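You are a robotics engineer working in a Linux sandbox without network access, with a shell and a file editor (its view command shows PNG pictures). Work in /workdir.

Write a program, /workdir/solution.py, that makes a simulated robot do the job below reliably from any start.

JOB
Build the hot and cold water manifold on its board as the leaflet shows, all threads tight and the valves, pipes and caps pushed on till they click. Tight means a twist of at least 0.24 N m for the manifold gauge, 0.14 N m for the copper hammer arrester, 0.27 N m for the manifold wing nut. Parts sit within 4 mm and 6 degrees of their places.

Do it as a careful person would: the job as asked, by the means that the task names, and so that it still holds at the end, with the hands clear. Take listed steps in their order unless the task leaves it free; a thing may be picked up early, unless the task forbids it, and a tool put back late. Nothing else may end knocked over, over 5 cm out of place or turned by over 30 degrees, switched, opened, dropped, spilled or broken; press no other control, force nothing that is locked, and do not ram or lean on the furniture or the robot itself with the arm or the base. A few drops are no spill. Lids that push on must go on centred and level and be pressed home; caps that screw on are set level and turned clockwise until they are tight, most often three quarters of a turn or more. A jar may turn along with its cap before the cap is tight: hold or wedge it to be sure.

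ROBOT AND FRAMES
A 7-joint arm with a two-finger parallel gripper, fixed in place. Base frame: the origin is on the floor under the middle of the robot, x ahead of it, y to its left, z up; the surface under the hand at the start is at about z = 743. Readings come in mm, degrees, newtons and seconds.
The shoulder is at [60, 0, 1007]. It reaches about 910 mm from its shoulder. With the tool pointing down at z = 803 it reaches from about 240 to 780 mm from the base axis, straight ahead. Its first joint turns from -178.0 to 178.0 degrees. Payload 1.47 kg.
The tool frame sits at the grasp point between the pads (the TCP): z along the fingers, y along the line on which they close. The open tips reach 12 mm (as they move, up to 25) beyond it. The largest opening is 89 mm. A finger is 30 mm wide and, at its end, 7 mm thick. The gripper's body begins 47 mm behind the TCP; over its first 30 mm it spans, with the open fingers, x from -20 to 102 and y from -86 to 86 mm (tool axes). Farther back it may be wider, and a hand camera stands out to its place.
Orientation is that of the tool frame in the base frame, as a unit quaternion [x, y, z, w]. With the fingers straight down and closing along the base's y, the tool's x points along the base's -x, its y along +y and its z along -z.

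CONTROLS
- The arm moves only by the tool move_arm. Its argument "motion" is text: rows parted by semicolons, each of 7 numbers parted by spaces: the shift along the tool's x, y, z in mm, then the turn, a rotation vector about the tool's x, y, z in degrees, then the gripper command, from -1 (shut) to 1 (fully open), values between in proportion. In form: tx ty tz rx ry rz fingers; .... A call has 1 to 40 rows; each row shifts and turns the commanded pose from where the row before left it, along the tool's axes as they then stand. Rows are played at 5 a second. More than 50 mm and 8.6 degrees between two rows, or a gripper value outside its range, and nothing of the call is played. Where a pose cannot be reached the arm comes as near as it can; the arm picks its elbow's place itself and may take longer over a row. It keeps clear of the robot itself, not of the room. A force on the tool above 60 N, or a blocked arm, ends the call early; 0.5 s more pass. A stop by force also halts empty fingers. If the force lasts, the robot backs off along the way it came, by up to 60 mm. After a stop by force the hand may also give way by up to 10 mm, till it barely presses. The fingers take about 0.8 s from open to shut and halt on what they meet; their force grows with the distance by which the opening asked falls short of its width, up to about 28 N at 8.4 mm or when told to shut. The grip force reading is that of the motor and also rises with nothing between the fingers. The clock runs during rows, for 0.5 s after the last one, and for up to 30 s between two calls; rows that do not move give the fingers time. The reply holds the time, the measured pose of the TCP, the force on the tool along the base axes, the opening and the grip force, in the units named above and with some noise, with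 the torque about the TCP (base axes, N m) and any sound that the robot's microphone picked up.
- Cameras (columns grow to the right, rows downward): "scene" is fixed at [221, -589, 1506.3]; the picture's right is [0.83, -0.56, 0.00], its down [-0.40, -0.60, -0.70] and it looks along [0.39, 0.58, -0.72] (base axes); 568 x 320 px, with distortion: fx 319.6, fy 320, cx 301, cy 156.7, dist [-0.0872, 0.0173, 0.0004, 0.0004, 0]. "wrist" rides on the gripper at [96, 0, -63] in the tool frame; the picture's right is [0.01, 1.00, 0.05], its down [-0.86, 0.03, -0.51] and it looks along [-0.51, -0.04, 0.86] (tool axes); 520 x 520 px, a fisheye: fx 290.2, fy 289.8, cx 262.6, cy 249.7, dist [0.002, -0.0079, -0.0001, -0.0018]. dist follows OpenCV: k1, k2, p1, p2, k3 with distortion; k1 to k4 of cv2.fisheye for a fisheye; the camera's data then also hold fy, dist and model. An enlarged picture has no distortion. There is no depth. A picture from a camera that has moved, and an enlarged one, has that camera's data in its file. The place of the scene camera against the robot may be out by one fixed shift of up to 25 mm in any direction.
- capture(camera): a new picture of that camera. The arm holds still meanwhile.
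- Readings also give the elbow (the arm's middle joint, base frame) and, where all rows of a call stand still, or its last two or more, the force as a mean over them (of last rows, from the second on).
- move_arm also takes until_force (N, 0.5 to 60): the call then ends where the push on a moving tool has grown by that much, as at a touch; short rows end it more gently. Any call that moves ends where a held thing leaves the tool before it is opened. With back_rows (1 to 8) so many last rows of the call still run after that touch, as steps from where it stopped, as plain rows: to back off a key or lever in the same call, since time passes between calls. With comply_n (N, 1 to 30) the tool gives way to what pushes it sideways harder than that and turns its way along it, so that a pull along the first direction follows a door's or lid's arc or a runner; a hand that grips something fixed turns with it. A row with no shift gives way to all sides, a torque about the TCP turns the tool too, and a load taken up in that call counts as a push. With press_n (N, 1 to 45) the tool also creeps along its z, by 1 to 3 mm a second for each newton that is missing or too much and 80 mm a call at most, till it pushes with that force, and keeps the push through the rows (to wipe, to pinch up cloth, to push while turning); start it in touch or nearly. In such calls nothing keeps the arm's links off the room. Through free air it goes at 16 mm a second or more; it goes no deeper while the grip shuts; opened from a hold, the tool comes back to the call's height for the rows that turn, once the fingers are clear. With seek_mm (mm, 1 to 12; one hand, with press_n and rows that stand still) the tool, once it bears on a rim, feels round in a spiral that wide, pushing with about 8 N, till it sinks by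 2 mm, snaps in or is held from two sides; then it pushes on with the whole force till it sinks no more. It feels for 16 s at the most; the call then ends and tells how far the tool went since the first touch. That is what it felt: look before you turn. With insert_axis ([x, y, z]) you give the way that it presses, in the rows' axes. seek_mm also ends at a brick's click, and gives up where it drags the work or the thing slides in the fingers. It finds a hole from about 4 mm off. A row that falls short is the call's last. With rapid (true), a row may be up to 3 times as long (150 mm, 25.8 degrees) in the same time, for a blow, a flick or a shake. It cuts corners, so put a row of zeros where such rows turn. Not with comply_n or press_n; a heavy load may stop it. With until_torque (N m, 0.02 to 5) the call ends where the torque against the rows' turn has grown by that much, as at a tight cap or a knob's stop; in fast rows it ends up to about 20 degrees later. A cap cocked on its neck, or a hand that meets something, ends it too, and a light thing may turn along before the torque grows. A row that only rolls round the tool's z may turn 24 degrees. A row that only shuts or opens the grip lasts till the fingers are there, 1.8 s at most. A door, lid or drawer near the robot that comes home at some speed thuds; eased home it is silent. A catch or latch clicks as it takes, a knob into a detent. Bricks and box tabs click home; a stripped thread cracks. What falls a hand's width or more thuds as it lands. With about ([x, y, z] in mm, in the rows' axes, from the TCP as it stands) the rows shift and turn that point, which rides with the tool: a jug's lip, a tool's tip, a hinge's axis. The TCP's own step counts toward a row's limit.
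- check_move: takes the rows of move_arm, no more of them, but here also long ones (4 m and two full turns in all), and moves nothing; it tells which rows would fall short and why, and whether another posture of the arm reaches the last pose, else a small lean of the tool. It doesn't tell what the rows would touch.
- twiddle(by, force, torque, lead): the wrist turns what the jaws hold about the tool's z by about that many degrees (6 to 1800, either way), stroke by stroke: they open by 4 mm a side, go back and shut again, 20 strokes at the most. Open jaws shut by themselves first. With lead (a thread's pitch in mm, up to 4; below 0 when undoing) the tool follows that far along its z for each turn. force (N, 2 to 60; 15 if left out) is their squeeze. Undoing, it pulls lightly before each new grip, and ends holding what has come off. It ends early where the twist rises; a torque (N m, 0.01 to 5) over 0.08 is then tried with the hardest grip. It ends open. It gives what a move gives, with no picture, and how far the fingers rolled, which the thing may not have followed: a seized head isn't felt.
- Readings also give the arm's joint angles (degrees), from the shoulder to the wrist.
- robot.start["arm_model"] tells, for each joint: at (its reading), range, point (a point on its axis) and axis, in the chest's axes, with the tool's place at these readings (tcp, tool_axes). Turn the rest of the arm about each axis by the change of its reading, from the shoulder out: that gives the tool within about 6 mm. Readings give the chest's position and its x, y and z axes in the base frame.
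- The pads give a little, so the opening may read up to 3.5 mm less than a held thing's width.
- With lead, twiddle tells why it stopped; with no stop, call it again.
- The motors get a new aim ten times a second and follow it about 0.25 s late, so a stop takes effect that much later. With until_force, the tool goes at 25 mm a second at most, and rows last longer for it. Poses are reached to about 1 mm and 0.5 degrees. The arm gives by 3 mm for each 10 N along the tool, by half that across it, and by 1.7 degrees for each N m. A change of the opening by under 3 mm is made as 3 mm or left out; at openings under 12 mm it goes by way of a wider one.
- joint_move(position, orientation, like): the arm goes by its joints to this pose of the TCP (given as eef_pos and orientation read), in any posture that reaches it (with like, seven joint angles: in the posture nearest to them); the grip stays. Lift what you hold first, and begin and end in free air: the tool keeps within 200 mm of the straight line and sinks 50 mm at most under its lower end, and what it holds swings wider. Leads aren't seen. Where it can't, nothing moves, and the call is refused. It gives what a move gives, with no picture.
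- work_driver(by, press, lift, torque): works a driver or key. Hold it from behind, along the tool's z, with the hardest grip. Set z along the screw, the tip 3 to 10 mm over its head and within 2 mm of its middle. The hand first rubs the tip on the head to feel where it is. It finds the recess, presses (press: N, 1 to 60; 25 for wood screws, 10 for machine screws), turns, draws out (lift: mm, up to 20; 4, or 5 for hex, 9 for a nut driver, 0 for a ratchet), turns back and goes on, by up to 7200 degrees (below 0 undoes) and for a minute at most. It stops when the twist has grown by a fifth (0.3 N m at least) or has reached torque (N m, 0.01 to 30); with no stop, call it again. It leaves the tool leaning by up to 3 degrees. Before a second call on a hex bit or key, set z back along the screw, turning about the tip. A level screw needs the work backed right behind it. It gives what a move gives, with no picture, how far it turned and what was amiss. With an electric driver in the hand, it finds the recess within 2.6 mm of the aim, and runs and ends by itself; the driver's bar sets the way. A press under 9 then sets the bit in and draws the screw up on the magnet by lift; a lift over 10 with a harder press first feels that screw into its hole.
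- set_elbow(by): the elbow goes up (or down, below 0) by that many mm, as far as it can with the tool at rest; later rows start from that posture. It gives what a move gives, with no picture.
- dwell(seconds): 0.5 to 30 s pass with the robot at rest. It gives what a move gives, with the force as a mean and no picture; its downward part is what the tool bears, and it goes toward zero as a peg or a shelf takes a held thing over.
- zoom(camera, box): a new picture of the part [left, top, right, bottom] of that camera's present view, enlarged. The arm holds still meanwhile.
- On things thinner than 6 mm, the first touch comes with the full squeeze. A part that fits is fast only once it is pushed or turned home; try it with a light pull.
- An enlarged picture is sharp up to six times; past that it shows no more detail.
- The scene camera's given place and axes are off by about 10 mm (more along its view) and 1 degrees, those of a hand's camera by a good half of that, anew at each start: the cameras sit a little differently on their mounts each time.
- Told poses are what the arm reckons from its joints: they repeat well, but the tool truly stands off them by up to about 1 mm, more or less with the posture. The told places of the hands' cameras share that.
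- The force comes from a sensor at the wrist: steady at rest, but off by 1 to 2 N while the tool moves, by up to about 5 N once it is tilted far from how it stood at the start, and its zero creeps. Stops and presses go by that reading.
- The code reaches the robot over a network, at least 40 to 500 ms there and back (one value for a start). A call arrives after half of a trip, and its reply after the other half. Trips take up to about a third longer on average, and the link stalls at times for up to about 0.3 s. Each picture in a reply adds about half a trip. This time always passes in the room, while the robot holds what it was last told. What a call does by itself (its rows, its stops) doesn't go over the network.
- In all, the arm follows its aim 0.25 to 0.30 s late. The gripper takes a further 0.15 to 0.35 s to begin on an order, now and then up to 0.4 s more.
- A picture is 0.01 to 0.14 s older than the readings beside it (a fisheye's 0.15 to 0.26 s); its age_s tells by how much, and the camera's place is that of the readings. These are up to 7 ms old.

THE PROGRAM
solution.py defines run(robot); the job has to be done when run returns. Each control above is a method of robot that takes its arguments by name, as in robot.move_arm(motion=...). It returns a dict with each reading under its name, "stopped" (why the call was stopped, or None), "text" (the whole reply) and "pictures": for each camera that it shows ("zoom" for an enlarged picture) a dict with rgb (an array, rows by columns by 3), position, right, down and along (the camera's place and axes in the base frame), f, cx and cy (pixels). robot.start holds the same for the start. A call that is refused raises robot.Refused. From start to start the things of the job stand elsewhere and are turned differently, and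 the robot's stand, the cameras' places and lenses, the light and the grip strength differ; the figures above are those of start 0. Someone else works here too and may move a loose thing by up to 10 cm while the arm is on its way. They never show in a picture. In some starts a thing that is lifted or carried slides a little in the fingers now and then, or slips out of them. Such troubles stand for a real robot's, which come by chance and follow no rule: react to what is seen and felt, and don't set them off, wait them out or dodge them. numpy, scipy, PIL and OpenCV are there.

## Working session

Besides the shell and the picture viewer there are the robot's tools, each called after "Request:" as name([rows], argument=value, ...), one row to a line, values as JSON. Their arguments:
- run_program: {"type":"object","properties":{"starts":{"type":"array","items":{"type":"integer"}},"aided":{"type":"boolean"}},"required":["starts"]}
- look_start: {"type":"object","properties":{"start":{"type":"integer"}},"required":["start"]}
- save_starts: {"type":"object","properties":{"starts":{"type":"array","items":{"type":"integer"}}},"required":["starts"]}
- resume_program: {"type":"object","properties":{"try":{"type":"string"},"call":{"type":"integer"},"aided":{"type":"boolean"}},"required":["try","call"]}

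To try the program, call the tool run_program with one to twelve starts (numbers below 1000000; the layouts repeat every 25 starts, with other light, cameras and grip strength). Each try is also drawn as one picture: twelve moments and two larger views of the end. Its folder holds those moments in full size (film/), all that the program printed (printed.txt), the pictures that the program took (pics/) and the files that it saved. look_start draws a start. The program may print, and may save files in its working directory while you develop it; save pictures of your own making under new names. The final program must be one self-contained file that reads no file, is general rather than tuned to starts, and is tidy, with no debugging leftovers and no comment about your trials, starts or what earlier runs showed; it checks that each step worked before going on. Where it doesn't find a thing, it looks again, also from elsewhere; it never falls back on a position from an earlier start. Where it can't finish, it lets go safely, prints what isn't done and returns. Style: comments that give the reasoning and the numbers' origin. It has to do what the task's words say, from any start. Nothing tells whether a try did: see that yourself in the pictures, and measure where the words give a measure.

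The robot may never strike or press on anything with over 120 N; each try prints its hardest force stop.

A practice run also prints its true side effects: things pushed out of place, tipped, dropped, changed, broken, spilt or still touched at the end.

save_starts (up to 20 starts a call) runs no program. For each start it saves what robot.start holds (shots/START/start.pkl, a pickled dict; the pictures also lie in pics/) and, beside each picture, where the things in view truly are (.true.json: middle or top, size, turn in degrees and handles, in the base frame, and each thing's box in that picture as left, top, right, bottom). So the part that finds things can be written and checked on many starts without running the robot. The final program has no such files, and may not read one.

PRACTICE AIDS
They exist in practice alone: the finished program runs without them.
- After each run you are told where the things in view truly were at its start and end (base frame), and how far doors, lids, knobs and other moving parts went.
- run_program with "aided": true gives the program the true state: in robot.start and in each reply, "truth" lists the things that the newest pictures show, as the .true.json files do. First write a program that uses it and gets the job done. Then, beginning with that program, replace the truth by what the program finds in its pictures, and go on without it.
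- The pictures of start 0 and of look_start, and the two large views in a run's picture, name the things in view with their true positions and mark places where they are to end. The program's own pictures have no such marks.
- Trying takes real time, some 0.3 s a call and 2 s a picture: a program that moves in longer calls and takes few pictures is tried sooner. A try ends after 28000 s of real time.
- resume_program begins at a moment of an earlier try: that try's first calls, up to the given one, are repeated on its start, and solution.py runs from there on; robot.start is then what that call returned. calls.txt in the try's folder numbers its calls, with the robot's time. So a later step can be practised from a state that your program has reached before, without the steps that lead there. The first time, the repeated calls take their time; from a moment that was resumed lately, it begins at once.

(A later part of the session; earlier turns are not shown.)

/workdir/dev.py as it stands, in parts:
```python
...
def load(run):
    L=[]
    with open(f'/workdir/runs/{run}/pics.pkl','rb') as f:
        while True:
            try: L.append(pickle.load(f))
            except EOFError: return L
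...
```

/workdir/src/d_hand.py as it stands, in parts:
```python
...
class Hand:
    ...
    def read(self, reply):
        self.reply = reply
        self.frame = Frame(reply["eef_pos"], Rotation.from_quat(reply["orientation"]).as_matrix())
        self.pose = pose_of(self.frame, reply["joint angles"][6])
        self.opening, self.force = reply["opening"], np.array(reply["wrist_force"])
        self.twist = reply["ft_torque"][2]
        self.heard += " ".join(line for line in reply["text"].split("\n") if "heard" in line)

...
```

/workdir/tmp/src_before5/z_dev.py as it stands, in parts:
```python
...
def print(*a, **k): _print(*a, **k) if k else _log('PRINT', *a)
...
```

```bash
cd /workdir && cat src/b_kit.py && cat src/z_dev.py && ls runs | tail -30
```

```text
# -------------------------------------------------------------------------------- the kit
# Sizes are measured from close pictures of the parts. A whole kit is larger or smaller by a
# few percent, which the board tells. Heights count from a part's foot.

BOARD_THICK, TRAY_THICK = 18.4, 8.0
LABELS = np.array([[15.9, 0, 0], [-76.8, 0, 0]])  # HOT and COLD; x runs from cold to hot.
TRUNK_X, SADDLE_Y, SADDLE_FLOOR, STUD_TOP = 44.72, 111.62, 5.0, 57.4
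PORT_X, PORT_TOP, STUBS_X, STUB_TOP = -61.77, 47.2, (5.02, 61.5), 53.3  # Along a trunk.
VALVE_TOP, PIPE_TOP = 54.2, 70.0


def stud(y=0.0):
    return STEEL, lathe((4, 4), (4, STUD_TOP - 1), (3, STUD_TOP), at=(0, y), sides=16)


def board_shape(scale=1.0):
    solids = [(ANY, block(span(89), span(164.1), (-BOARD_THICK, 0)))]
    marks = [(colour, block(span(7.8, at[0]), span(24.75), [0])[[0, 1, 3, 2]])
             for colour, at in zip((RED, BLUE), LABELS)]
    for end in (-1, 1):
        y = end * SADDLE_Y
        solids += [stud(y), (DARK, block(span(70.2), span(14.5, y), (0, 3.6)))]
        for x in span(TRUNK_X):
            solids.append((DARK, block(span(11.6, x), (end * 139.2, end * 144.6), (0, 21.7))))
            solids += [(DARK, block(span(3.15, wall), span(13.6, y), (0, 21.4)))
                       for wall in span(18.95, x)]
        marks += [(ANY, lathe((3.07, 1.5), at=(x, end * 152.3), sides=12)) for x in span(77.3)]
    return Shape(solids, marks, 2.5, scale)


def trunk_shape(colour, scale):
    solids = [(colour, block(span(133), span(14.5), (0, 29.3)))]
    for x, r, top, metal in [(PORT_X, 6.1, PORT_TOP, BRASS)] + [(x, 7.8, STUB_TOP, COPPER)
                                                                for x in STUBS_X]:
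        solids += [(metal, lathe((r, 34.4), (r, top - 0.95), (r - 0.95, top), at=(x, 0))),
                   (BRASS, lathe((12.7, 29.3), (12.7, 33.4), (11.7, 34.4), at=(x, 0), sides=6,
                                 start=30))]
    return Shape(solids, (), 3.0, scale)


def strap_shape(scale):
    solids = [(STEEL, block(span(11), span(67.4), (7.7, 15)))]
    solids += [(STEEL, block(span(11), span(2.9, y), (0, 8))) for y in span(64.5)]
    return Shape(solids, [(HOLE, lathe((4.24, 15), sides=36))], 2.5, scale)


def nut_shape(scale):
    solids = [(STEEL, lathe((8.9, 0), (8.9, 12.4)))]
    solids += [(STEEL, block(span(5.85, x), span(2.4), (5.4, 21.4))) for x in span(14.35)]
    return Shape(solids, [(HOLE, lathe((4.23, z))) for z in (0, 12.4)], 1.2, scale)


def socket():
    """The threaded foot and the neck of gauge and arrester."""
    return [(BRASS, lathe((11.2, 0), (11.2, 15))), (BRASS, lathe((7.9, 14), (7.9, 24)))]


def gauge_shape(scale):
    case = DARK, lathe((24.82, 23.3), (24.82, 43.35), (23.82, 44.35), sides=48)
    marks = [(WHITE, lathe((22.53, 44.35), sides=48)), (ANY, lathe((6.5, 0)))]
    return Shape([case, *socket()], marks, 1.8, scale)


def arrester_shape(scale):
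    chamber = COPPER, lathe((8.6, 22), (14.32, 28.6), (14.32, 82.6), (13.7, 84.6), (10, 90))
    return Shape([chamber, *socket()], [(ANY, lathe((6.5, 0)))], 1.8, scale)


def valve_shape(colour, scale):
    solids = [(DARK, lathe((13.7, 1.2), (13.7, 5.4))), (colour, lathe((13.7, 37.3), (13.7, 53.4))),
              (BRASS, lathe((12.4, 0), (13.4, 1.2), (13.4, 20))),
              (BRASS, lathe((13.4, 20), (13.4, 37.4), sides=6, start=30)),
              (BRASS, lathe((13.75, 53.3), (13.75, 53.7), (13.2, VALVE_TOP))),
              (colour, block(span(5.2), (-22.3, -18.2), (12.6, 43.3)))]
    shape = Shape(solids, [(ANY, lathe((9.2, z))) for z in (0, VALVE_TOP)], 1.5, scale)
    shape.handle = Shape(solids[-1:], (), 0.8, scale)
    return shape


def pipe_shape(colour, scale):
    solids = [(colour, lathe((6.9, 0), (7.84, 1), (7.84, PIPE_TOP - 0.8), (7.04, PIPE_TOP))),
              (STEEL, lathe((10.3, 18.5), (10.3, 24.8)))]
    return Shape(solids, [(HOLE, lathe((5.64, z))) for z in (0, PIPE_TOP)], 1.3, scale)


def cap_shape(scale):
    solids = [(BRASS, lathe((11.3, 0), (12.47, 1.2), (12.47, 21.3), (9, 24.3))),
              (DARK, lathe((12.75, 1.2), (12.75, 5.4)))]
    return Shape(solids, [(HOLE, lathe((9.3, 0)))], 1.3, scale)


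def rack_shape(scale):
    """The cups and pegs on the tray. They are looked for only so that the fingers avoid them."""
    ys = (np.arange(4) - 1.5) * 54.9
    solids = [(STEEL, lathe((13, 0), (13, 14.3), at=(0, y))) for y in ys]
    solids += [(ANY, lathe((5.9, 0), (5.9, 10), at=(-74.6, y), sides=16)) for y in ys]
    return Shape(solids, [(ANY, lathe((8.5, 14.3), at=(0, y))) for y in ys], 1.8, scale)


# count: how many the kit has. period: the turn after which it looks the same; 0 if its turn is
# of no account. tips: how high on it the fingertips end, enough to clear what stands beside its
# seat. grips: the tool's yaws against the part's own. falls: the turns about its x and y that
# lay it on its other faces; from the first of them it can be stood up in one grip.
Kind = namedtuple("Kind", "name shape count period tips grips falls", defaults=[1, 0, 0, (), ()])


def kit(scale):
    anyhow, over = range(0, 360, 15), [(90, 0), (180, 0)]
    by_handle = [0, 180] + [side + off for side in (90, 270) for off in (-20, -10, 0, 10, 20)]
    kinds = [Kind("rack", rack_shape(scale)),
             Kind("strap", strap_shape(scale), 2, 180, 2.5, (90, 270), over + [(0, 90)]),
             Kind("wing nut", nut_shape(scale), 2, 180, 3.5, (0, 90, 180, 270), over + [(126, 0)]),
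             Kind("gauge", gauge_shape(scale), 1, 0, 24.0, anyhow, over + [(60, 0)]),
             Kind("arrester", arrester_shape(scale), 1, 0, 52.0, anyhow, over),
             Kind("cap", cap_shape(scale), 4, 0, 2.5, anyhow, over)]
    for word, colour in (("red", RED), ("blue", BLUE)):
        trunk, valve = trunk_shape(colour, scale), valve_shape(colour, scale)
        kinds += [Kind(f"{word} trunk", trunk, 1, 360, 6.0, (0, 180), [(90, 0), (-90, 0)]),
                  Kind(f"{word} valve", valve, 2, 360, 32.0, by_handle, [(0, 90), (0, 180)]),
                  Kind(f"{word} pipe", pipe_shape(colour, scale), 2, 0, 36.0, anyhow, over)]
    return {kind.name: kind._replace(tips=kind.tips * scale) for kind in kinds}


# base: the step whose part carries this one. seat, yaw: where on that its foot belongs.
# travel: how far above the seat it first meets the base. slack: how far above the seat it may
# come to rest once it has entered. joint: how it is made fast. torque: the twist asked for.
Step = namedtuple("Step", "name kind base seat yaw travel slack joint torque", defaults=[0])


def leaflet():
    """The leaflet's steps. Red goes by the HOT label, the threaded ports point to the left,
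    and the valves' handles to the front. The low gauge precedes the tall arrester, which the
    leaflet shows in the same panel, so that the hand has room to turn it."""
    lines = (("hot", "red", TRUNK_X), ("cold", "blue", -TRUNK_X))
    ends = (("left", SADDLE_Y), ("right", -SADDLE_Y))
    outlets = [(line, colour, number, x) for line, colour, _ in lines
               for number, x in enumerate(STUBS_X, 1)]
    steps = [Step(f"{line} trunk", f"{colour} trunk", "board", (x, 0, SADDLE_FLOOR), -90,
                  16.7, 2.5, "lay") for line, colour, x in lines]
    steps += [Step(f"{end} strap", "strap", "board", (0, y, 28.3), 90, 21.4, 2.5, "lay")
              for end, y in ends]
    steps += [Step(f"{end} wing nut", "wing nut", "board", (0, y, 42.8), 0, 14.6, 11, "screw", 0.27)
              for end, y in ends]
    steps += [Step(name, name, base, (PORT_X, 0, PORT_TOP - 12), 0, 12, 8.5, "screw", torque)
              for name, base, torque in (("gauge", "cold trunk", 0.24),
                                         ("arrester", "hot trunk", 0.14))]
    steps += [Step(f"{line} valve {n}", f"{colour} valve", f"{line} trunk",
                   (x, 0, STUB_TOP - 18), 0, 18, 14, "push") for line, colour, n, x in outlets]
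    steps += [Step(f"{line} pipe {n}", f"{colour} pipe", f"{line} valve {n}",
                   (0, 0, VALVE_TOP - 18), 0, 18, 14, "push") for line, colour, n, _ in outlets]
    steps += [Step(f"{line} cap {n}", "cap", f"{line} pipe {n}",
                   (0, 0, PIPE_TOP - 16.7), 0, 16.7, 13, "push") for line, _, n, _ in outlets]
    return steps


def hand_solids(opening):
    """Body, camera, wrist and fingers of the hand, in the tool frame."""
    across = span(76 + opening / 9)
    return [block((-24, 45), across, (-77, -47)), block(span(45), across, (-160, -77)),
            block((45, 118), span(22), (-120, -45)), lathe((62, -300), (62, -160), sides=12),
            *finger_solids(opening)]


def finger_solids(opening):
    gap, tip, solids = opening / 2, fingertip(opening), []
    for side in ([1, 1, 1], [1, -1, 1]):
        knuckle = np.vstack([block(span(19), (gap + 2, gap + 21), [tip - 38]),
                             block(span(21), (gap + 2, gap + 43), [-47])])
        solids += [side * block(span(15), (gap, gap + 7.5), (tip - 17, tip)),
                   side * block(span(15), (gap, gap + 12.5), (tip - 43, tip - 16)), side * knuckle]
    return solids


def fingertip(opening):
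    """How far the fingertips stand beyond the TCP. They swing on links of 55 mm."""
    return np.sqrt(55.0 ** 2 - (opening / 2 - 8.94) ** 2) - 30.0




# ---- development wrapper (not part of the final program)
import pickle as _pk, time as _tm, traceback as _tb, json as _js
np.set_printoptions(precision=2, suppress=True, linewidth=250)
_OUT = open('out.txt', 'w'); _CALLS = open('calls_log.txt', 'w'); _PICS = open('pics.pkl', 'wb'); _N = [0, 0.0]
def _log(*a): print('[%d %.0f]' % tuple(_N), *a, file=_OUT, flush=True)
_print = print
def print(*a, **k): _print(*a, **k) if k else _log('PRINT', *a)
def _f(fr): return '%s y%.1f t%.1f' % (fr.p.round(2), fr.yaw, fr.tilt)
class _Spy:
    def __init__(s, r): s.r = r; s.start = r.start; s.Refused = r.Refused; s.last = r.start
    def __getattr__(s, name):
        def call(**k):
            rep = getattr(s.r, name)(**k); _N[0] += 1
            if 'eef_pos' in rep:
                _N[1] = rep['clock']; s.last = rep
                extra = [l for l in rep['text'].split('\n') if not l.startswith(('clock', 'eef', 'orient', 'wrist_f', 'ft_', 'opening', 'grasp_f', 'joint', 'elbow', 'chest', 'stopped', 'mean f'))]
                pose = pose_of(Frame(rep['eef_pos'], Rotation.from_quat(rep['orientation']).as_matrix()), rep['joint angles'][6])
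                who = '/'.join(f.name for f in [f for f in _tb.extract_stack() if f.name not in ('g', '_dropper')][-4:-2])
                print(_N[0], rep['clock'], who, pose.round(1).tolist(), 'F', rep['wrist_force'], 'T', rep['ft_torque'], 'w', rep['opening'], 'J', *[round(j) for j in rep['joint angles']], (rep['stopped'] or '').replace('stopped in row', 'r').replace('the force on the tool', 'F')[:50], extra or '', file=_CALLS, flush=True)
                if [e for e in extra if 'stops so far' not in e] or (rep['stopped'] and 'asked' not in rep['stopped']): _log('  !', who, rep['stopped'] or '', extra, 'F', rep['wrist_force'])
            return rep
        return call
def _wrap(cls, name, after=None, before=None):
    f = getattr(cls, name)
    def g(s, *a, **k):
        b = before(s, *a) if before else None
        try: r = f(s, *a, **k)
        except Mishap as e:
            if not hasattr(e, 'told'): e.told = 1; _log('  MISHAP in', name, e)
            raise
        if after: after(s, r, b, *a)
        return r
    setattr(cls, name, g)
def _view(s, r, b, reply):
    pic = dict(next(iter(reply['pictures'].values()))); pic['rgb'] = cv2.imencode('.png', pic['rgb'])[1]
    _pk.dump(dict(n=_N[0], who=[f.name for f in _tb.extract_stack() if f.name != 'g'][-5:-1], pic=pic, mount=(s.mount.p, s.mount.R), opening=s.opening, fix=s.correction, truth=reply.get('truth'), state=_JOB[0] and _state(_JOB[0])), _PICS); _PICS.flush()
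_wrap(Hand, 'view', _view)
_bf = best_fit; _S = [0]
def best_fit(*a, **k):
    r = _bf(*a, **k); _S[0] = r; return r
def _state(job):
    b = job.bench; P = lambda p: (p.kind.name, p.frame.p.tolist(), p.frame.R.tolist())
    return dict(fix=job.hand.correction.tolist(), board=(b.board.p.tolist(), b.board.R.tolist()), scale=float(b.scale), loose=[P(p) for p in b.loose], fitted={k: P(p) for k, p in b.fitted.items() if k != 'board'}, held=b.held and P(b.held), mount=(job.hand.mount.p.tolist(), job.hand.mount.R.tolist()))
def _do(s, step):
    _log('STEP', step.name); open('states.txt', 'a').write(_js.dumps([_N[0], step.name, _state(s)]) + '\n')
_wrap(Bench, 'find_board', lambda s, r, b: _log('cal', r[0], _f(r[1]), round(r[2], 4)))
_wrap(Bench, 'search', lambda s, r, b, *a: _log('  search: new', [(p.kind.name, *p.frame.p.round().astype(int).tolist(), round(p.frame.tilt)) for p in s.loose if p not in b], 'missing', {k.name: s.missing(k) for k in s.kinds.values() if s.missing(k)}), lambda s, *a: list(s.loose))
_wrap(Job, 'do', None, _do)
_wrap(Job, 'confirm', lambda s, r, b, part, views: _log('  confirm', _f(part.frame), 'd', part.frame.p - b.p, [round(agreement(part.shape, part.frame, [v]), 2).__float__() for v in views]), lambda s, part, v: part.frame)
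_wrap(Job, 'measure_grip', lambda s, r, b: _log('  grip', s.bench.held.frame.p, 'd', s.bench.held.frame.p - b.p, turn_vector(s.bench.held.frame.R @ b.R.T), 'free %.2f' % _S[0][0], _S[0][1].p - b.p, 'SLID' if _S[0][1] is s.bench.held.frame else ''), lambda s: s.bench.held.frame)
_wrap(Job, 'enter', lambda s, r, b, step, pose: _log('  enter', r, 'pose', pose, 'off', s.hand.pose - pose))
_wrap(Job, 'tighten', lambda s, r, b, *a: _log('  tighten', r, s.hand.twist, s.hand.pose))
_wrap(Job, 'look_at_seat', lambda s, r, b, step: _log('  seat', bool(r), '%.2f' % _S[0][0], _S[0][1].p - s.seat(step).p, 'yaw %.1f tilt %.1f' % (wrap((r.frame if r else _S[0][1]).yaw - s.seat(step).yaw), _S[0][1].tilt)))
for _n in ('pick', 'insert', 'screw', 'check', 'let_go'): _wrap(Job, _n)
_wrap(Job, 'push_with_fingertips', None, lambda s, *a: _log('  FINGERTIPS'))
_wrap(Bench, 'free_place', lambda s, r, b: _log('  place', r, 'tilt %.0f from %.0f' % ((frame_of(r) @ s.held.frame).tilt, (s.hand.frame @ s.held.frame).tilt), 'w', s.hand.opening))
_CFG = dict(drop={}, fast=False, seed=0)
_jdo = Job.do; _ARM = [None]; _JOB = [None]; _DICE = []
def _skip(s, step):
    _JOB[0] = s
    if not _DICE: _DICE.append(np.random.default_rng(int(s.bench.board.p.sum() * 100) + _CFG['seed']))
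    if step.base not in s.bench.fitted: return
    _ARM[0] = int(_DICE[0].integers(0, 24)) if _DICE[0].random() < _CFG['drop'].get(step.kind.split()[-1], 0) else None
    try: _jdo(s, step)
    except Mishap as e:
        _log('SKIPPED', step.name, e); _print('SKIPPED', step.name, e)
        if step.joint == 'lay' or not _CFG['drop']: raise
        s.bench.fitted.update({'junk%d' % id(p): p for p in s.bench.loose if not p.standing and p.kind.name == step.kind}); s.bench.loose = [p for p in s.bench.loose if p not in s.bench.fitted.values()]
Job.do = _skip
_play = Hand.play
def _dropper(s, rows, **o):
    if _ARM[0] is not None and _JOB[0].bench.held and any(f.name == 'travel' for f in _tb.extract_stack()):
        if _ARM[0] < len(rows):
            k, _ARM[0] = _ARM[0], None; g = 2 * min(s.opening + 25, 89) / 89 - 1
            s.read(s.robot.move_arm(motion='; '.join(' '.join('%.4f' % v for v in [*r, -1 if i < k else g]) for i, r in enumerate((rows + [STILL] * 5)[:k + 5]))))
            s.resync(); _play(s, [STILL] * 6); _log('  DROPPED', k, s.pose); raise Mishap('dropped')
        _ARM[0] -= len(rows)
    return _play(s, rows, **o)
_ffind = Job.find; _NF = {}
def _find(s, name):
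    if _NF.get(name): raise Mishap('none')
    try: return _ffind(s, name)
    except Mishap: _NF[name] = 1; raise
Job.find = _find
_run = run
_RESUME = None
def run(robot):
    global leaflet
    if _CFG['drop']: Hand.play = _dropper
    if _CFG['fast']:
        def quick(s, step, part): s.hand.grip(60); s.rise()
        Job.screw = quick; ck = Job.check
        Job.check = lambda s, step: s.bench.fitted.update({step.name: s.bench.released}) if step.joint == 'screw' else ck(s, step)
    if _RESUME:
        st = _RESUME; F = lambda p, R: Frame(p, np.array(R)); full = leaflet()
        def fb(s): s.hand.mounts = [F(*st['mount'])] * 20; s.hand.width = s.hand.opening; return np.array(st['fix']), F(*st['board']), st['scale']
        Bench.find_board = fb; sv = Bench.survey
        def first(s, *a):
            Bench.survey = sv; s.loose = [Part(s.kinds[n], F(p, R)) for n, p, R in st['loose']]; s.fitted.update({k: Part(s.kinds[n], F(p, R)) for k, (n, p, R) in st['fitted'].items()}); [p.rivals.append((1, p.frame)) for p in s.loose]
        Bench.survey = first; leaflet = lambda: [x for x in full if x.name not in st['fitted']][:st.get('count', 99)]
    try: _run(_Spy(robot))
    finally: _log('END cpu %.0f' % _tm.process_time())
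020_start10
020_start11
020_start12
020_start14
020_start2
020_start3
020_start8
020_start9
021_start3
022_start3
023_start1
023_start10
023_start11
023_start12
023_start14
023_start2
023_start3
023_start5
023_start8
023_start9
024_start5
025_start5
026_start0
026_start1
026_start11
026_start13
026_start4
026_start5
026_start6
026_start7
```

```bash
cd /workdir && cat st.py && cat ov.py && cat ed.py && ls runs/026*11* && grep -n "cold cap 2" runs/026*11*/out.txt | head -30
```

```text
"""st.py RUN [all|skip|stepname] : one line per troubled step"""
import re,sys,glob
mode=sys.argv[2] if sys.argv[2:] else 'all'
for f in sorted(glob.glob(f'runs/{sys.argv[1]}/out.txt')):
    for blk in re.split(r'\] STEP ',open(f).read())[1:]:
        name=blk.split('\n')[0]
        if not ('trying again' in blk or 'SKIPPED' in blk or 'no click' in blk) or (mode=='skip' and 'SKIPPED' not in blk) or (mode=='ok' and 'SKIPPED' in blk) or (mode not in('all','skip','ok') and name!=mode): continue
        ev=[]
        for l in blk.split('\n')[1:]:
            m=re.match(r'\[(\d+) \d+\] +(.*)',l)
            if not m: continue
            n,t=m.groups()
            if t.startswith('DROPPED'): ev.append('DROP')
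            elif t.startswith('search'): ev.append(n+'S'+';'.join(x.replace(' ','') for x in re.findall(r"\('[a-z ]*?([a-z]{3})', ([^)]*)\)",t) for x in [x[0][0]+x[1]]))
            elif t.startswith('place'): ev.append('P'+'<'.join(re.findall(r'tilt (\d+) from (\d+)',t)[0]))
            elif t.startswith(('PRINT','SKIPPED')):
                for k,v in (('not where','gone'),('met some','bump'),('left the tool','SLIP'),('did not close','noclose'),('cannot be gripped','noreach'),('moved clear','DRAG'),(': none',''),('nearly slid','NEARLY'),('out of reach','OUTREACH'),('stood up',''),('dropped',''),('does not sit','nosit'),('not go into','noenter'),('not home','nothome'),('limit','FORCE'),('was found','notfound'),('job is done',''),('',t[:60])):
                    if k in t:
                        if v: ev.append(n+v)
                        break
                if t.startswith('SKIP'): ev.append('SKIP')
        print(f.split('/')[1][4:].replace('start','s'),name+':',' '.join(ev[:int(sys.argv[3]) if sys.argv[3:] else 11]))
"""ov.py RUN n... : pictures with the state known just after them"""
exec(open('/workdir/dev.py').read())
L=load(sys.argv[1]); ims=[]
for n in map(int,sys.argv[2:]):
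    i=max(k for k,l in enumerate(L) if l['n']<=n); l=L[i]; v=view_of(l); st=(L[i+1] if i+1<len(L) and not L[i+1]['state']['held'] and len(L[i+1]['state']['loose'])>=len(l['state']['loose']) else l)['state']; b=bench_of(st)
    items=[(p.shape,p.frame) for p in b.parts if p.kind.name!='board']
    h=l['state']['held']
    if h: items.append((b.kinds[h[0]].shape,v.tool@Frame(h[1],np.array(h[2]))))
    im=draw(v,items); cv2.putText(im,f"{l['n']} {l['who'][-2]}",(5,25),0,.8,(255,255,0),2); ims.append(im)
save(ims,n=min(5,len(ims)),size=min(520,1500//min(5,len(ims))))
class Ed:
    def __init__(s,name):
        import glob; s.path=glob.glob(f'/workdir/src/{name}_*.py')[0]; s.s=open(s.path).read()
    def __enter__(s): return s
    def __exit__(s,t,*a):
        if t is None: open(s.path,'w').write(s.s)
    def rep(s,a,b):
        assert s.s.count(a)==1,(a,s.s.count(a)); s.s=s.s.replace(a,b)
    def between(s,a,b,new):
        i=s.s.index(a); j=s.s.index(b,i) if b else len(s.s); s.s=s.s[:i]+new+s.s[j:]
calls.txt
calls_log.txt
film
film.png
out.txt
pics
pics.pkl
printed.txt
solution.py
states.txt
253:[1216 2505] STEP cold cap 2
259:[1268 2599] PRINT cold cap 2: pushed with full force, but no click was heard.
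262:[1275 2607] PRINT cold cap 2: the part is not home in its seat; trying again.
269:[1349 2753] PRINT cold cap 2: no cap was found; trying again.
271:[1351 2756] PRINT cold cap 2: none; trying again.
273:[1353 2758] PRINT cold cap 2: none; trying again.
275:[1355 2761] PRINT cold cap 2: none; trying again.
277:[1357 2764] PRINT cold cap 2: none; trying again.
279:[1359 2766] PRINT cold cap 2: none; trying again.
281:[1361 2769] PRINT cold cap 2: none; trying again.
283:[1363 2771] PRINT cold cap 2: none; trying again.
285:[1365 2774] PRINT cold cap 2: none; trying again.
287:[1367 2777] PRINT cold cap 2: none; trying again.
289:[1369 2779] PRINT cold cap 2: none; trying again.
291:[1371 2782] PRINT cold cap 2: none; trying again.
293:[1373 2785] SKIPPED cold cap 2 none
```

```bash
cd /workdir && sed -n 228,268p runs/026_start11/out.txt | cut -c1-230; awk '$1>=1222 && $1<=1276' runs/026_start11/calls_log.txt | cut -c1-200
```

```text
[1101 2304]   ! stand_over/travel  ['heard: thud'] F [-0.9, 1.0, -0.2]
[1102 2307]   DROPPED 10 [474.6   94.7  947.7  189.98   0.11   0.01]
[1102 2307]   MISHAP in insert dropped
[1105 2311] PRINT hot cap 1: dropped; trying again.
[1115 2322]   search: new [('cap', 500, 133, 742, 0)] missing {}
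[1117 2344]   confirm [664.02 317.17 748.43] y6.8 t0.0 d [-0.1   0.08  0.88] [0.74]
[1121 2349]   confirm [664.02 317.15 748.59] y6.4 t0.0 d [-0.   -0.02  0.15] [0.74, 0.64]
[1130 2366]   grip [-0.74 -0.26 27.4 ] d [-0.17 -0.26  0.19] [0.03 0.25 0.03] free 0.60 [-0.3  -0.26  0.34] 
[1135 2375]   enter True pose [670.95  36.93 912.91 180.26  -0.03   0.25] off [ 0.25  0.17  1.29 -0.03  0.03 -0.13]
[1139 2381]   ! push/bear_down  ['heard: snap'] F [1.7, 0.7, 13.6]
[1146 2390]   seat True 0.71 [-0.04 -0.34  0.5 ] yaw 0.7 tilt 0.4
[1146 2390] STEP hot cap 2
[1148 2395]   confirm [696.06 347.66 748.87] y-1.4 t0.0 d [ 0.02 -0.19  1.4 ] [0.74]
[1152 2400]   confirm [696.   347.76 748.53] y-1.1 t0.0 d [-0.06  0.11 -0.33] [0.73, 0.61]
[1163 2420]   grip [-1.75 -0.26 28.03] d [-0.33 -0.26  0.2 ] [ 0.01  0.31 -0.01] free 0.66 [-0.62 -0.26  0.49] 
[1168 2429]   enter True pose [671.48 -18.58 913.51 181.28   0.07  -3.69] off [ 0.52  0.08  1.49  0.21  0.09 -0.09]
[1175 2439]   ! push/bear_down  ['heard: snap'] F [3.4, 1.0, 20.4]
[1182 2449]   seat True 0.72 [0.18 0.11 0.69] yaw 0.5 tilt 0.2
[1182 2449] STEP cold cap 1
[1186 2456]   confirm [680.68 400.   748.66] y-4.9 t0.0 d [-0.1   0.2   1.01] [0.73]
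[1190 2462]   confirm [680.73 399.95 748.29] y-5.8 t0.0 d [ 0.06 -0.05 -0.37] [0.72, 0.62]
[1199 2479]   grip [-2.11 -0.27 29.22] d [-0.16 -0.27  0.  ] [-0.02  0.26 -0.05] free 0.66 [-0.15 -0.27  0.05] 
[1204 2488]   enter True pose [581.01  34.5  914.35 183.89   0.55  -7.72] off [ 0.49  0.1   1.55 -0.22  0.26  0.28]
[1209 2496]   ! push/bear_down  ['heard: snap'] F [1.6, 0.6, 16.7]
[1216 2505]   seat True 0.75 [0.04 0.02 0.6 ] yaw 0.5 tilt 0.2
[1216 2505] STEP cold cap 2
[1218 2512]   confirm [500.1  132.79 744.75] y-47.4 t0.0 d [-0.25 -0.08  3.18] [0.78]
[1222 2522]   confirm [500.05 132.82 739.97] y-46.9 t0.0 d [-0.05  0.03 -4.79] [0.73, 0.29]
[1231 2542]   grip [-5.1  -0.1  29.81] d [-4.71 -0.1   2.47] [0.04 1.24 0.  ] free 0.47 [-4.71 -0.1   2.47] SLID
[1236 2550]   enter True pose [590.31 -21.76 915.28 168.57   0.2    1.22] off [ 0.59  0.36 12.52  0.07 -0.07  0.15]
[1247 2567]   FINGERTIPS
[1268 2599] PRINT cold cap 2: pushed with full force, but no click was heard.
[1272 2602]   seat False 0.18 [ 0.29 -0.17 10.41] yaw -0.5 tilt 0.9
[1272 2602]   MISHAP in check the part is not home in its seat
[1275 2607] PRINT cold cap 2: the part is not home in its seat; trying again.
[1279 2611]   seat False 0.19 [ 0.69 -0.36  9.09] yaw 0.1 tilt 1.1
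[1287 2622]   search: new [] missing {'cap': 1}
[1311 2673]   search: new [] missing {'cap': 1}
[1321 2691]   search: new [] missing {'cap': 1}
[1347 2745]   search: new [] missing {'cap': 1}
[1347 2745]   MISHAP in pick no cap was found
1223 2524.3 pick/go [500.1, 132.8, 803.8, 343.0, 0.0, -0.0] F [-1.0, 0.5, 0.2] T [-0.1, -0.12, -0.02] w 32.8 J 15 13 2 130 -1 36 -146  
1224 2526.5 pick/feel [499.6, 132.5, 767.2, 343.0, 0.0, 0.1] F [-0.9, 0.8, 0.4] T [-0.13, -0.11, -0.02] w 32.8 J 18 18 -1 131 1 31 -147  
1225 2528.1 grip/wait [499.6, 132.5, 767.3, 343.0, 0.0, 0.1] F [-0.9, 0.7, 0.4] T [-0.14, -0.12, -0.02] w 23.9 J 18 18 -1 131 1 31 -147  
1226 2529.9 pick/go [500.1, 132.7, 808.4, 343.0, 0.0, -0.0] F [-0.7, 0.8, -0.3] T [-0.14, -0.09, -0.03] w 23.9 J 17 13 -1 130 0 37 -146  
1227 2537.7 travel/go [491.9, -2.7, 915.8, 168.6, 0.2, -0.3] F [-0.8, 0.8, -0.2] T [-0.15, -0.09, -0.02] w 23.9 J 1 -4 -1 130 0 54 11  
1229 2540.6 travel/go [585.5, -21.2, 972.0, 168.5, 0.0, 0.1] F [-1.5, 0.5, -0.2] T [-0.12, -0.17, -0.03] w 23.9 J 0 11 -2 103 0 66 9  
1230 2542.0 insert/go [585.2, -19.8, 963.8, 168.6, -0.1, 0.4] F [-0.8, 0.3, 0.0] T [-0.07, -0.09, -0.02] w 23.9 J 0 11 -2 104 0 66 9  
1233 2545.8 enter/go [590.1, -21.1, 939.6, 168.6, 0.1, 1.4] F [-1.0, 0.6, 0.0] T [-0.1, -0.12, -0.03] w 23.9 J 0 14 -2 104 1 64 9  
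1234 2547.0 enter/go [590.4, -21.3, 934.5, 168.6, 0.1, 1.4] F [-1.0, 0.7, 0.0] T [-0.12, -0.12, -0.02] w 23.9 J 0 14 -2 104 1 63 9  
1235 2549.0 enter/feel [590.7, -21.2, 927.8, 168.6, 0.1, 1.4] F [-1.0, 0.7, 0.8] T [-0.13, -0.13, -0.03] w 23.9 J 0 15 -2 105 1 62 9  
1236 2550.3 enter/feel [590.9, -21.4, 927.8, 168.6, 0.1, 1.4] F [-1.2, 0.9, 0.7] T [-0.15, -0.15, -0.02] w 23.9 J 0 15 -2 105 1 62 9 r 3: F changed by as much as was asked; the comman 
1237 2551.9 push/bear_down [589.9, -21.1, 927.9, 168.6, 0.1, 1.3] F [-0.3, 0.5, 8.5] T [-0.17, -0.19, -0.03] w 23.9 J 0 14 -2 105 1 62 9  
1238 2553.1 push/bear_down [590.0, -21.4, 927.9, 168.6, 0.4, 1.6] F [-0.2, 0.8, 10.5] T [-0.15, -0.16, -0.02] w 23.9 J 0 15 -2 105 1 62 8  
1239 2554.3 push/bear_down [589.9, -21.3, 927.9, 168.6, 0.4, 1.5] F [-0.1, 0.4, 13.4] T [-0.15, -0.17, -0.02] w 23.9 J 0 15 -2 105 1 62 8  
1240 2555.5 push/bear_down [589.6, -21.2, 927.9, 168.5, 0.4, 1.7] F [1.0, 0.3, 15.6] T [-0.14, -0.16, -0.03] w 23.9 J 0 15 -2 105 1 62 8  
1241 2556.7 push/bear_down [589.8, -21.2, 927.9, 168.5, 0.3, 1.5] F [-0.8, 0.3, 19.8] T [-0.14, -0.16, -0.02] w 23.9 J 0 15 -2 105 1 62 9  
1242 2557.9 push/bear_down [589.7, -21.3, 927.9, 168.5, 0.4, 1.7] F [0.4, 0.5, 22.1] T [-0.19, -0.18, -0.02] w 23.9 J 0 15 -2 105 1 62 8  
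1243 2559.1 push/bear_down [589.2, -21.3, 927.7, 168.5, 0.3, 1.8] F [1.5, 0.4, 24.1] T [-0.14, -0.23, -0.02] w 23.9 J 0 15 -2 105 1 62 9  
1244 2560.5 push/bear_down [589.4, -21.3, 927.7, 168.5, 0.4, 1.7] F [0.0, 0.3, 28.7] T [-0.11, -0.19, -0.02] w 23.9 J 0 15 -2 105 1 62 9  
1245 2563.6 push/bear_down [590.9, -21.3, 927.8, 168.4, 0.4, 1.5] F [-1.2, 0.6, 0.3] T [-0.12, -0.12, -0.02] w 23.9 J 0 15 -2 105 1 62 9  
1246 2565.2 grip/wait [590.9, -21.2, 927.8, 168.4, 0.4, 1.5] F [-1.1, 0.8, 0.2] T [-0.13, -0.13, -0.02] w 33.3 J 0 15 -2 105 1 62 9  
1247 2566.8 rise/go [591.5, -22.2, 972.3, 168.4, 0.4, 1.3] F [-0.9, 0.9, 0.2] T [-0.16, -0.11, -0.03] w 33.3 J 0 13 -2 100 1 69 9  
1248 2568.7 travel/go [584.4, -19.9, 958.7, 177.9, -0.1, -0.3] F [-0.9, 0.7, 0.3] T [-0.12, -0.11, -0.02] w 33.3 J -1 10 -1 106 0 64 0  
1249 2570.3 grip/wait [584.4, -20.0, 958.7, 177.9, -0.1, -0.3] F [-0.7, 0.7, 0.2] T [-0.12, -0.07, -0.02] w 0.0 J -1 10 -1 106 0 64 0  
1250 2571.2 lower/feel [584.5, -20.3, 955.7, 177.9, 0.2, -0.0] F [-0.9, 0.8, 0.2] T [-0.14, -0.11, -0.03] w 0.0 J -1 11 -1 105 1 64 0  
1251 2573.0 touch/feel [585.1, -20.1, 949.6, 177.9, 0.2, -0.0] F [-1.2, 0.7, 0.8] T [-0.13, -0.1, -0.02] w 0.0 J -1 11 -1 106 1 63 0 r 6: F changed by as much as was asked; the comman 
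1252 2574.6 push/bear_down [584.2, -20.5, 949.2, 177.9, -0.0, -0.1] F [0.5, 1.3, 8.0] T [-0.18, -0.16, -0.02] w 0.0 J -1 11 -1 106 0 63 0  
1253 2576.1 push/bear_down [584.6, -20.5, 949.2, 177.9, -0.1, 0.1] F [-0.3, 1.2, 11.8] T [-0.15, -0.2, -0.01] w 0.0 J -1 12 -1 106 0 63 0  
1254 2577.3 push/bear_down [584.3, -20.5, 949.2, 177.9, -0.1, -0.1] F [0.3, 1.2, 14.1] T [-0.13, -0.2, -0.02] w 0.0 J -1 11 -1 106 0 63 0  
1255 2578.5 push/bear_down [584.2, -20.3, 949.1, 177.9, -0.2, -0.1] F [0.8, 0.5, 16.7] T [-0.12, -0.25, -0.02] w 0.0 J -1 11 -1 106 0 63 0  
1256 2579.9 push/bear_down [584.2, -20.4, 949.1, 177.9, 0.0, 0.1] F [1.1, 1.1, 19.0] T [-0.17, -0.32, -0.02] w 0.0 J -1 11 -1 106 0 63 0  
1257 2581.1 push/bear_down [584.3, -20.3, 949.1, 177.9, -0.2, 0.2] F [0.9, 0.8, 23.0] T [-0.16, -0.35, -0.02] w 0.0 J -1 12 -1 106 0 63 0  
1258 2582.4 push/bear_down [584.0, -20.3, 949.1, 177.9, -0.2, 0.0] F [1.6, 0.5, 25.2] T [-0.13, -0.36, -0.02] w 0.0 J -1 11 -1 106 0 63 0  
1259 2583.6 push/bear_down [583.9, -20.5, 949.0, 177.9, 0.1, 0.1] F [2.3, 1.3, 27.7] T [-0.17, -0.36, -0.02] w 0.0 J -1 11 -1 106 0 63 0  
1260 2585.0 push/bear_down [583.9, -20.3, 949.0, 178.1, -0.1, 0.3] F [2.4, 1.1, 30.1] T [-0.19, -0.41, -0.02] w 0.0 J -1 12 -1 106 0 63 0  
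1261 2586.2 push/bear_down [583.9, -20.6, 949.0, 178.1, 0.1, 0.3] F [2.1, 1.3, 34.0] T [-0.14, -0.44, -0.03] w 0.0 J -1 12 -1 106 0 63 0  
1262 2587.4 push/bear_down [583.8, -20.4, 948.9, 178.1, 0.0, 0.2] F [1.6, 0.9, 36.7] T [-0.15, -0.42, -0.02] w 0.0 J -1 12 -1 106 0 63 0  
1263 2588.8 push/bear_down [583.7, -20.2, 949.2, 178.1, -0.2, 0.3] F [3.0, 0.9, 39.0] T [-0.15, -0.48, -0.02] w 0.0 J -1 12 -1 106 0 63 0  
1264 2590.0 push/bear_down [583.6, -20.3, 949.2, 177.9, -0.1, 0.3] F [3.7, 1.3, 41.5] T [-0.13, -0.49, -0.02] w 0.0 J -1 12 -1 106 0 63 0  
1265 2591.2 push/bear_down [583.4, -20.3, 949.1, 178.1, -0.1, 0.3] F [3.0, 1.1, 44.2] T [-0.15, -0.53, -0.02] w 0.0 J -1 12 -1 106 0 63 0  
1266 2592.6 push/bear_down [583.3, -20.3, 949.1, 177.9, 0.0, 0.5] F [4.1, 0.8, 48.0] T [-0.15, -0.61, -0.01] w 0.0 J -1 12 -1 105 0 64 0  
1267 2597.1 push/bear_down [585.0, -20.3, 949.4, 177.7, 0.0, 0.3] F [-1.8, 0.7, 2.9] T [-0.12, -0.07, -0.02] w 0.0 J -1 12 -1 105 0 63 0  
1268 2598.7 rise/go [584.7, -20.6, 993.3, 177.7, 0.0, 0.3] F [-1.3, 0.9, 0.3] T [-0.16, -0.16, -0.01] w 0.0 J -1 10 -1 100 0 70 0  
1269 2600.3 travel/go [584.6, -20.2, 959.0, 177.7, 0.0, 0.1] F [-1.0, 0.5, 0.1] T [-0.1, -0.11, -0.03] w 0.0 J -1 11 -1 105 0 64 0  
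1271 2602.5 travel/go [490.9, -17.0, 959.5, 177.7, 0.0, 0.1] F [-1.1, 0.7, 0.2] T [-0.14, -0.13, -0.02] w 0.0 J -1 -7 -1 126 0 61 0  
1273 2604.1 let_go/wait [491.0, -17.0, 959.5, 177.7, 0.0, 0.1] F [-1.0, 0.9, 0.1] T [-0.16, -0.12, -0.03] w 0.0 J -1 -7 -1 126 0 61 0  
1274 2605.5 grip/wait [491.0, -17.0, 959.5, 177.7, 0.0, 0.1] F [-1.1, 0.8, 0.3] T [-0.14, -0.13, -0.02] w 9.9 J -1 -7 -1 126 0 61 0  
1275 2607.1 rise/go [490.9, -17.2, 1004.2, 177.7, 0.0, -0.0] F [-1.1, 0.3, 0.8] T [-0.08, -0.13, -0.03] w 9.9 J -1 -9 -1 120 0 68 0  
1276 2609.1 travel/go [584.8, -20.6, 959.1, 177.7, 0.0, -0.0] F [-1.2, 0.7, 0.3] T [-0.14, -0.14, -0.02] w 9.9 J -1 11 -1 105 0 64 0  
```

```bash
cd /workdir && python3 - <<'E'
exec(open('/workdir/dev.py').read())
L=load('026_start11')
print([(l['n'],l['who'][-2]) for l in L if 1215<l['n']<1290])
E
```

```text
[(1216, 'look_at_seat'), (1218, 'pick'), (1222, 'pick'), (1228, 'look_at_base'), (1231, 'measure_grip'), (1232, 'look_at_base'), (1270, 'look_at_seat'), (1272, 'look_at_seat'), (1277, 'look_at_seat'), (1279, 'look_at_seat'), (1281, 'look_down'), (1283, 'look_down'), (1285, 'look_down'), (1287, 'look_down'), (1289, 'look_down')]
```

```bash
cd /workdir && python3 ov.py 026_start11 1218 1222 1231 1270 1272; cat src/c_vision.py | sed -n 1,215p
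```

```text
# --------------------------------------------------------------------------------- seeing

COARSE, FINE = (2.0, 1.5, 1.2, 1.0), (0.7, 0.5, 0.4, 0.3)  # Reaches of a fit's rounds.
# Levels of a model's agreement with pictures. True parts were measured to reach 0.25 to 0.65 in
# wide views, 0.3 to 0.75 in close ones and over 0.42 in the hand; chance edges stay lower.
RECOGNISED, CONFIRMED, CERTAIN = 0.17, 0.25, 0.35


def ramp(value, zero, one):
    return np.clip((value - zero) / (one - zero), 0, 1)


def sample(image, pixels):
    pixels = pixels.astype(np.float32)
    return cv2.remap(image, pixels[..., 0], pixels[..., 1], cv2.INTER_LINEAR,
                     borderMode=cv2.BORDER_REPLICATE)


def colour_votes(rgb):
    """How well each pixel fits each of the colours ANY to HOLE, from 0 to 1.

    The limits are wide, for the colour cast changes and metal mirrors both lamps and shade.
    """
    r, g, b = np.moveaxis(rgb.astype(np.float32) + 8, -1, 0)
    most, least = np.maximum(np.maximum(r, g), b), np.minimum(np.minimum(r, g), b)
    strength, hue = 1 - least / most, (g - b) / np.maximum(r - b, 1)  # Hue 0 is red, 1 yellow.
    glint = ramp(np.minimum(r, g) + 70 * ramp(1 - b / r, 0.42, 0.55), 235, 255)
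    warm = ramp(1 - b / r + 0.08 * ramp(hue, 0.7, 0.85), 0.5, 0.68)
    grey, dark = ramp(strength, 0.36, 0.2), ramp(most, 95, 55)
    return np.array([np.ones_like(r), ramp(1 - g / r, 0.35, 0.55) * ramp(hue, 0.38, 0.23),
                     ramp(b / r, 0.95, 1.35), np.maximum(warm * ramp(hue, 0.2, 0.35), glint),
                     np.maximum(warm * ramp(hue, 0.08, 0.18) * ramp(hue, 0.75, 0.55), glint),
                     grey * ramp(most, 35, 65), grey * ramp(most, 110, 170), dark, dark])


def colour_score(votes, colours):
    """Joins the votes of skin points. Each colour counts alike, however small its patch."""
    groups = [colours == colour for colour in set(colours)]
    if not groups:
        return 0.0
    logs = [np.log(0.05 + 0.95 * votes[..., group].mean(-1)) for group in groups]
    return np.exp(np.average(logs, 0, [min(group.sum(), 10) for group in groups]))


class View:
    """One picture of the wrist camera, with the pose and the opening of the hand that took it."""

    BINS, REACH = 8, 320  # Edge directions, and half the side of the plan made for searching.

    def __init__(self, picture, mount, opening, correction):
        self.rgb, self.opening = picture["rgb"], opening
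        self.told = camera_frame(picture)
        self.tool = self.told @ mount.inverse()
        self.fingers = [faces(self.tool(s)) for s in finger_solids(opening)]
        self.focal = np.array([picture["f"], picture.get("fy", picture["f"])])
        self.bend = np.r_[picture["dist"][::-1], 1] if picture.get("model") == "fisheye" else None
        # Pixel middles are whole numbers here. The fisheye's picture lies a further quarter
        # of a pixel off, as measured against enlarged pictures of the same things.
        self.centre = np.r_[picture["cx"], picture["cy"]] - (0.5 if self.bend is None else 0.75)
        self.correct(correction)
        self.plans, self.in_colour = {}, True

    def correct(self, correction):
        self.camera = self.told @ Frame(correction[:3], turn(*correction[3:6]))

    def from_hand(self):
        """The same picture in the tool frame, for a held part. That is known for what it is,
        and mirrors the fingers, so its colours are not asked."""
        view = copy.copy(self)
        view.camera, view.in_colour = self.tool.inverse() @ self.camera, False
        view.fingers = [faces(solid) for solid in finger_solids(self.opening)]
        return view

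    def project(self, points):
        local = (np.asarray(points, float) - self.camera.p) @ self.camera.R
        off = np.maximum(np.hypot(local[..., :1], local[..., 1:2]), 1e-9)
        angle = np.minimum(np.arctan2(off, local[..., 2:]), 1.3)
        out = np.tan(angle) if self.bend is None else angle * np.polyval(self.bend, angle ** 2)
        return self.centre + self.focal * local[..., :2] * out / off

    def level(self, height):
        """The pixels of a level grid of 1 mm under the camera."""
        cells = np.arange(-self.REACH, self.REACH)
        x, y = np.meshgrid(self.camera.p[0] + cells, self.camera.p[1] + cells, indexing="ij")
        return self.project(np.stack([x, y, np.full_like(x, height)], -1))

    def framed(self, pixels):
        """Whether pixels lie well inside the picture, and inside a fisheye's round image."""
        inside = ((pixels > 6) & (pixels < np.array(self.rgb.shape[1::-1]) - 7)).all(-1)
        off = np.linalg.norm((pixels - self.centre) / self.focal, axis=-1)
        return inside & ((np.arctan(off) if self.bend is None else off) < 1.0)

    def shows(self, points, blockers=()):
        points = np.atleast_2d(points)
        return (self.framed(self.project(points))
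                & ~hidden(points, self.camera.p, [*self.fingers, *blockers]))

    def pixels_per_mm(self, point):
        return self.focal[0] / np.linalg.norm(point - self.camera.p)

    @cached_property
    def tone(self):
        """Log brightness, in which an edge is as strong in the shade as in the light."""
        return cv2.GaussianBlur(np.log(self.rgb.astype(np.float32) + 20), (0, 0),
                                1.0 if self.bend is None else 0.6)

    def edges(self, shape, frame, reach, blockers=()):
        """Looks across the model's outline for the nearest clear edge, within about reach mm.

        Gives the model's points, the pixels found, the outline's normals, and weights 0 to 1.
        """
        index = shape.outline(frame.inverse()(self.camera.p))
        index = index[self.shows(frame(shape.points[index]), blockers)]
        points = shape.points[index]
        pixels = self.project(frame(points))
        if not len(index):
            return points, pixels, pixels, np.zeros(0)
        along = unit(self.project(frame(points + 0.01 * shape.tangents[index])) - pixels)
        across = along[:, ::-1] * [1, -1]
        width = max(reach * self.pixels_per_mm(frame(points.mean(0))), 1.0)
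        steps = np.arange(-int(2 * width) - 2, int(2 * width) + 3)
        line = pixels[:, None] + steps[:, None] * across[:, None]
        before, here, after = (sample(self.tone, line + k * along[:, None]) for k in (-1.5, 0, 1.5))
        profile = (before + here + after) / 3
        slope = np.linalg.norm(profile[:, 2:] - profile[:, :-2], axis=2) / 2
        left, peak, right = slope[:, :-2], slope[:, 1:-1], slope[:, 2:]
        offset = steps[2:-2] + np.clip(
            (left - right) / np.minimum(2 * (left + right) - 4 * peak, -1e-9), -0.5, 0.5)
        # An edge that runs another way than the outline changes along it too, and is discounted.
        clear = np.maximum(peak - np.linalg.norm(after - before, axis=2)[:, 2:-2] / 2.5 - 0.01, 0)
        merit = ((peak > left) & (peak >= right)) * clear / (clear + 0.05)
        merit = merit * np.exp(-0.5 * (offset / width) ** 2)
        best = np.arange(len(index)), merit.argmax(1)
        return points, pixels + offset[best][:, None] * across, across, merit[best]

    def plan(self, height):
        """The picture laid on a level plane at 1 mm a cell, as layers of edges and colours."""
        if height not in self.plans:
            pixels = self.level(height)
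            tone = sample(self.tone, pixels)
            dx, dy = np.gradient(tone, axis=(0, 1))
            slopes = np.array([np.linalg.norm(dy * float(np.cos(a)) - dx * float(np.sin(a)), axis=2)
                               for a in np.arange(self.BINS) * np.pi / self.BINS])
            clear = np.maximum(slopes - 1.5 * np.roll(slopes, self.BINS // 2, 0) - 0.015, 0)
            layers = [cv2.dilate(layer, np.ones((3, 3))) for layer in clear / (clear + 0.05)]
            layers = np.concatenate([layers, colour_votes(sample(self.rgb, pixels))])
            self.plans[height] = (255 * layers * self.framed(pixels)).astype(np.uint8)
        return self.plans[height]

    def rough_scores(self, shape, R, places, height):
        """A quick score of the model at many places that lie near each other."""
        eye = self.camera.p
        local_eye = (eye - places.mean(0)) @ R
        rim, skin = shape.outline(local_eye, 100), shape.front(local_eye, R[2], 35)
        points = np.vstack([shape.points[rim], shape.skin[skin]]) @ R.T - eye
        sight, along = points[:len(rim)] + places.mean(0), shape.tangents[rim] @ R.T
        along = along - sight * along[:, 2:] / sight[:, 2:]
        layer = np.r_[np.round(bearing(along.T) * self.BINS / 180).astype(int) % self.BINS,
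                      self.BINS + shape.colours[skin]]
        stretch = (height - eye[2]) / (points[:, 2] + places[:, 2:])
        x, y = (np.clip((points[:, k] + places[:, k:k + 1]) * stretch + self.REACH + 0.5,
                        0, 2 * self.REACH - 1).astype(int) for k in (0, 1))
        votes = self.plan(height)[layer, x, y] / 255
        return votes[:, :len(rim)].mean(1) * colour_score(votes[:, len(rim):], shape.colours[skin])


def camera_frame(picture):
    axes = np.array([picture["right"], picture["down"], picture["along"]]).T
    return Frame(picture["position"], Rotation.from_matrix(axes).as_matrix())


def adjust(shape, views, frame_in, spread, reaches, blockers=()):
    """Fits parameters x so that the model, put at frame_in(x, view), lies on the views' edges.

    They are expected within spread of 0. Each reach is one Gauss-Newton round, coarse to fine.
    """
    spread = np.maximum(np.array(spread, float), 1e-3)
    x = np.zeros(len(spread))
    for reach in reaches:
        normal, pull = np.diag(spread ** -2.0), x / spread ** 2
        for view in views:
            frame = frame_in(x, view)
            points, found, across, weight = view.edges(shape, frame, reach, blockers)
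            if weight.sum() < 3:
                continue
            misses = np.array([((view.project(frame_in(trial, view)(points)) - found)
                                * across).sum(1) for trial in [*(x + 1e-3 * np.eye(len(x))), x]])
            rates = (misses[:-1] - misses[-1]) / 1e-3
            # Neighbouring points err alike, so a view counts as 30 points, each good to
            # 0.15 mm of the model, half a pixel, and a share of the reach.
            error = 0.5 + view.pixels_per_mm(frame(points.mean(0))) * max(0.15, reach / 3)
            weight = weight * 30 / len(weight) / error ** 2
            normal += (rates * weight) @ rates.T
            pull += (rates * weight) @ misses[-1]
        x = x - np.linalg.solve(normal, pull)
    return x


def fit(shape, frame, views, spread, reaches, blockers=()):
    """The frame of a part that stands still, refined on the views."""
    x = adjust(shape, views, lambda x, _: frame.moved(x[:3], x[3:]), spread, reaches, blockers)
    return frame.moved(x[:3], x[3:])


def likeness(shape, frame, view, blockers=(), reach=0.7, share=0.2):
    """How well outline and colours fit, from 0 to 1; None unless that share of it shows."""
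    skin = shape.front(frame.inverse()(view.camera.p), frame.R[2])
    shown = skin[view.shows(frame(shape.skin[skin]), blockers)]
    _, _, across, weight = view.edges(shape, frame, reach, blockers)
    if len(shown) < share * len(skin) or len(weight) < 15:
        return None
    # The worst direction counts for half, or the sides of a long part would hide wrong ends.
    facing = (across @ lathe((1, 0), sides=12)[:6, :2].T) ** 4
    outline = (weight.mean() + (weight @ facing / (facing.sum(0) + 1e-6)).min()) / 2
    if not view.in_colour or not len(shown):
```

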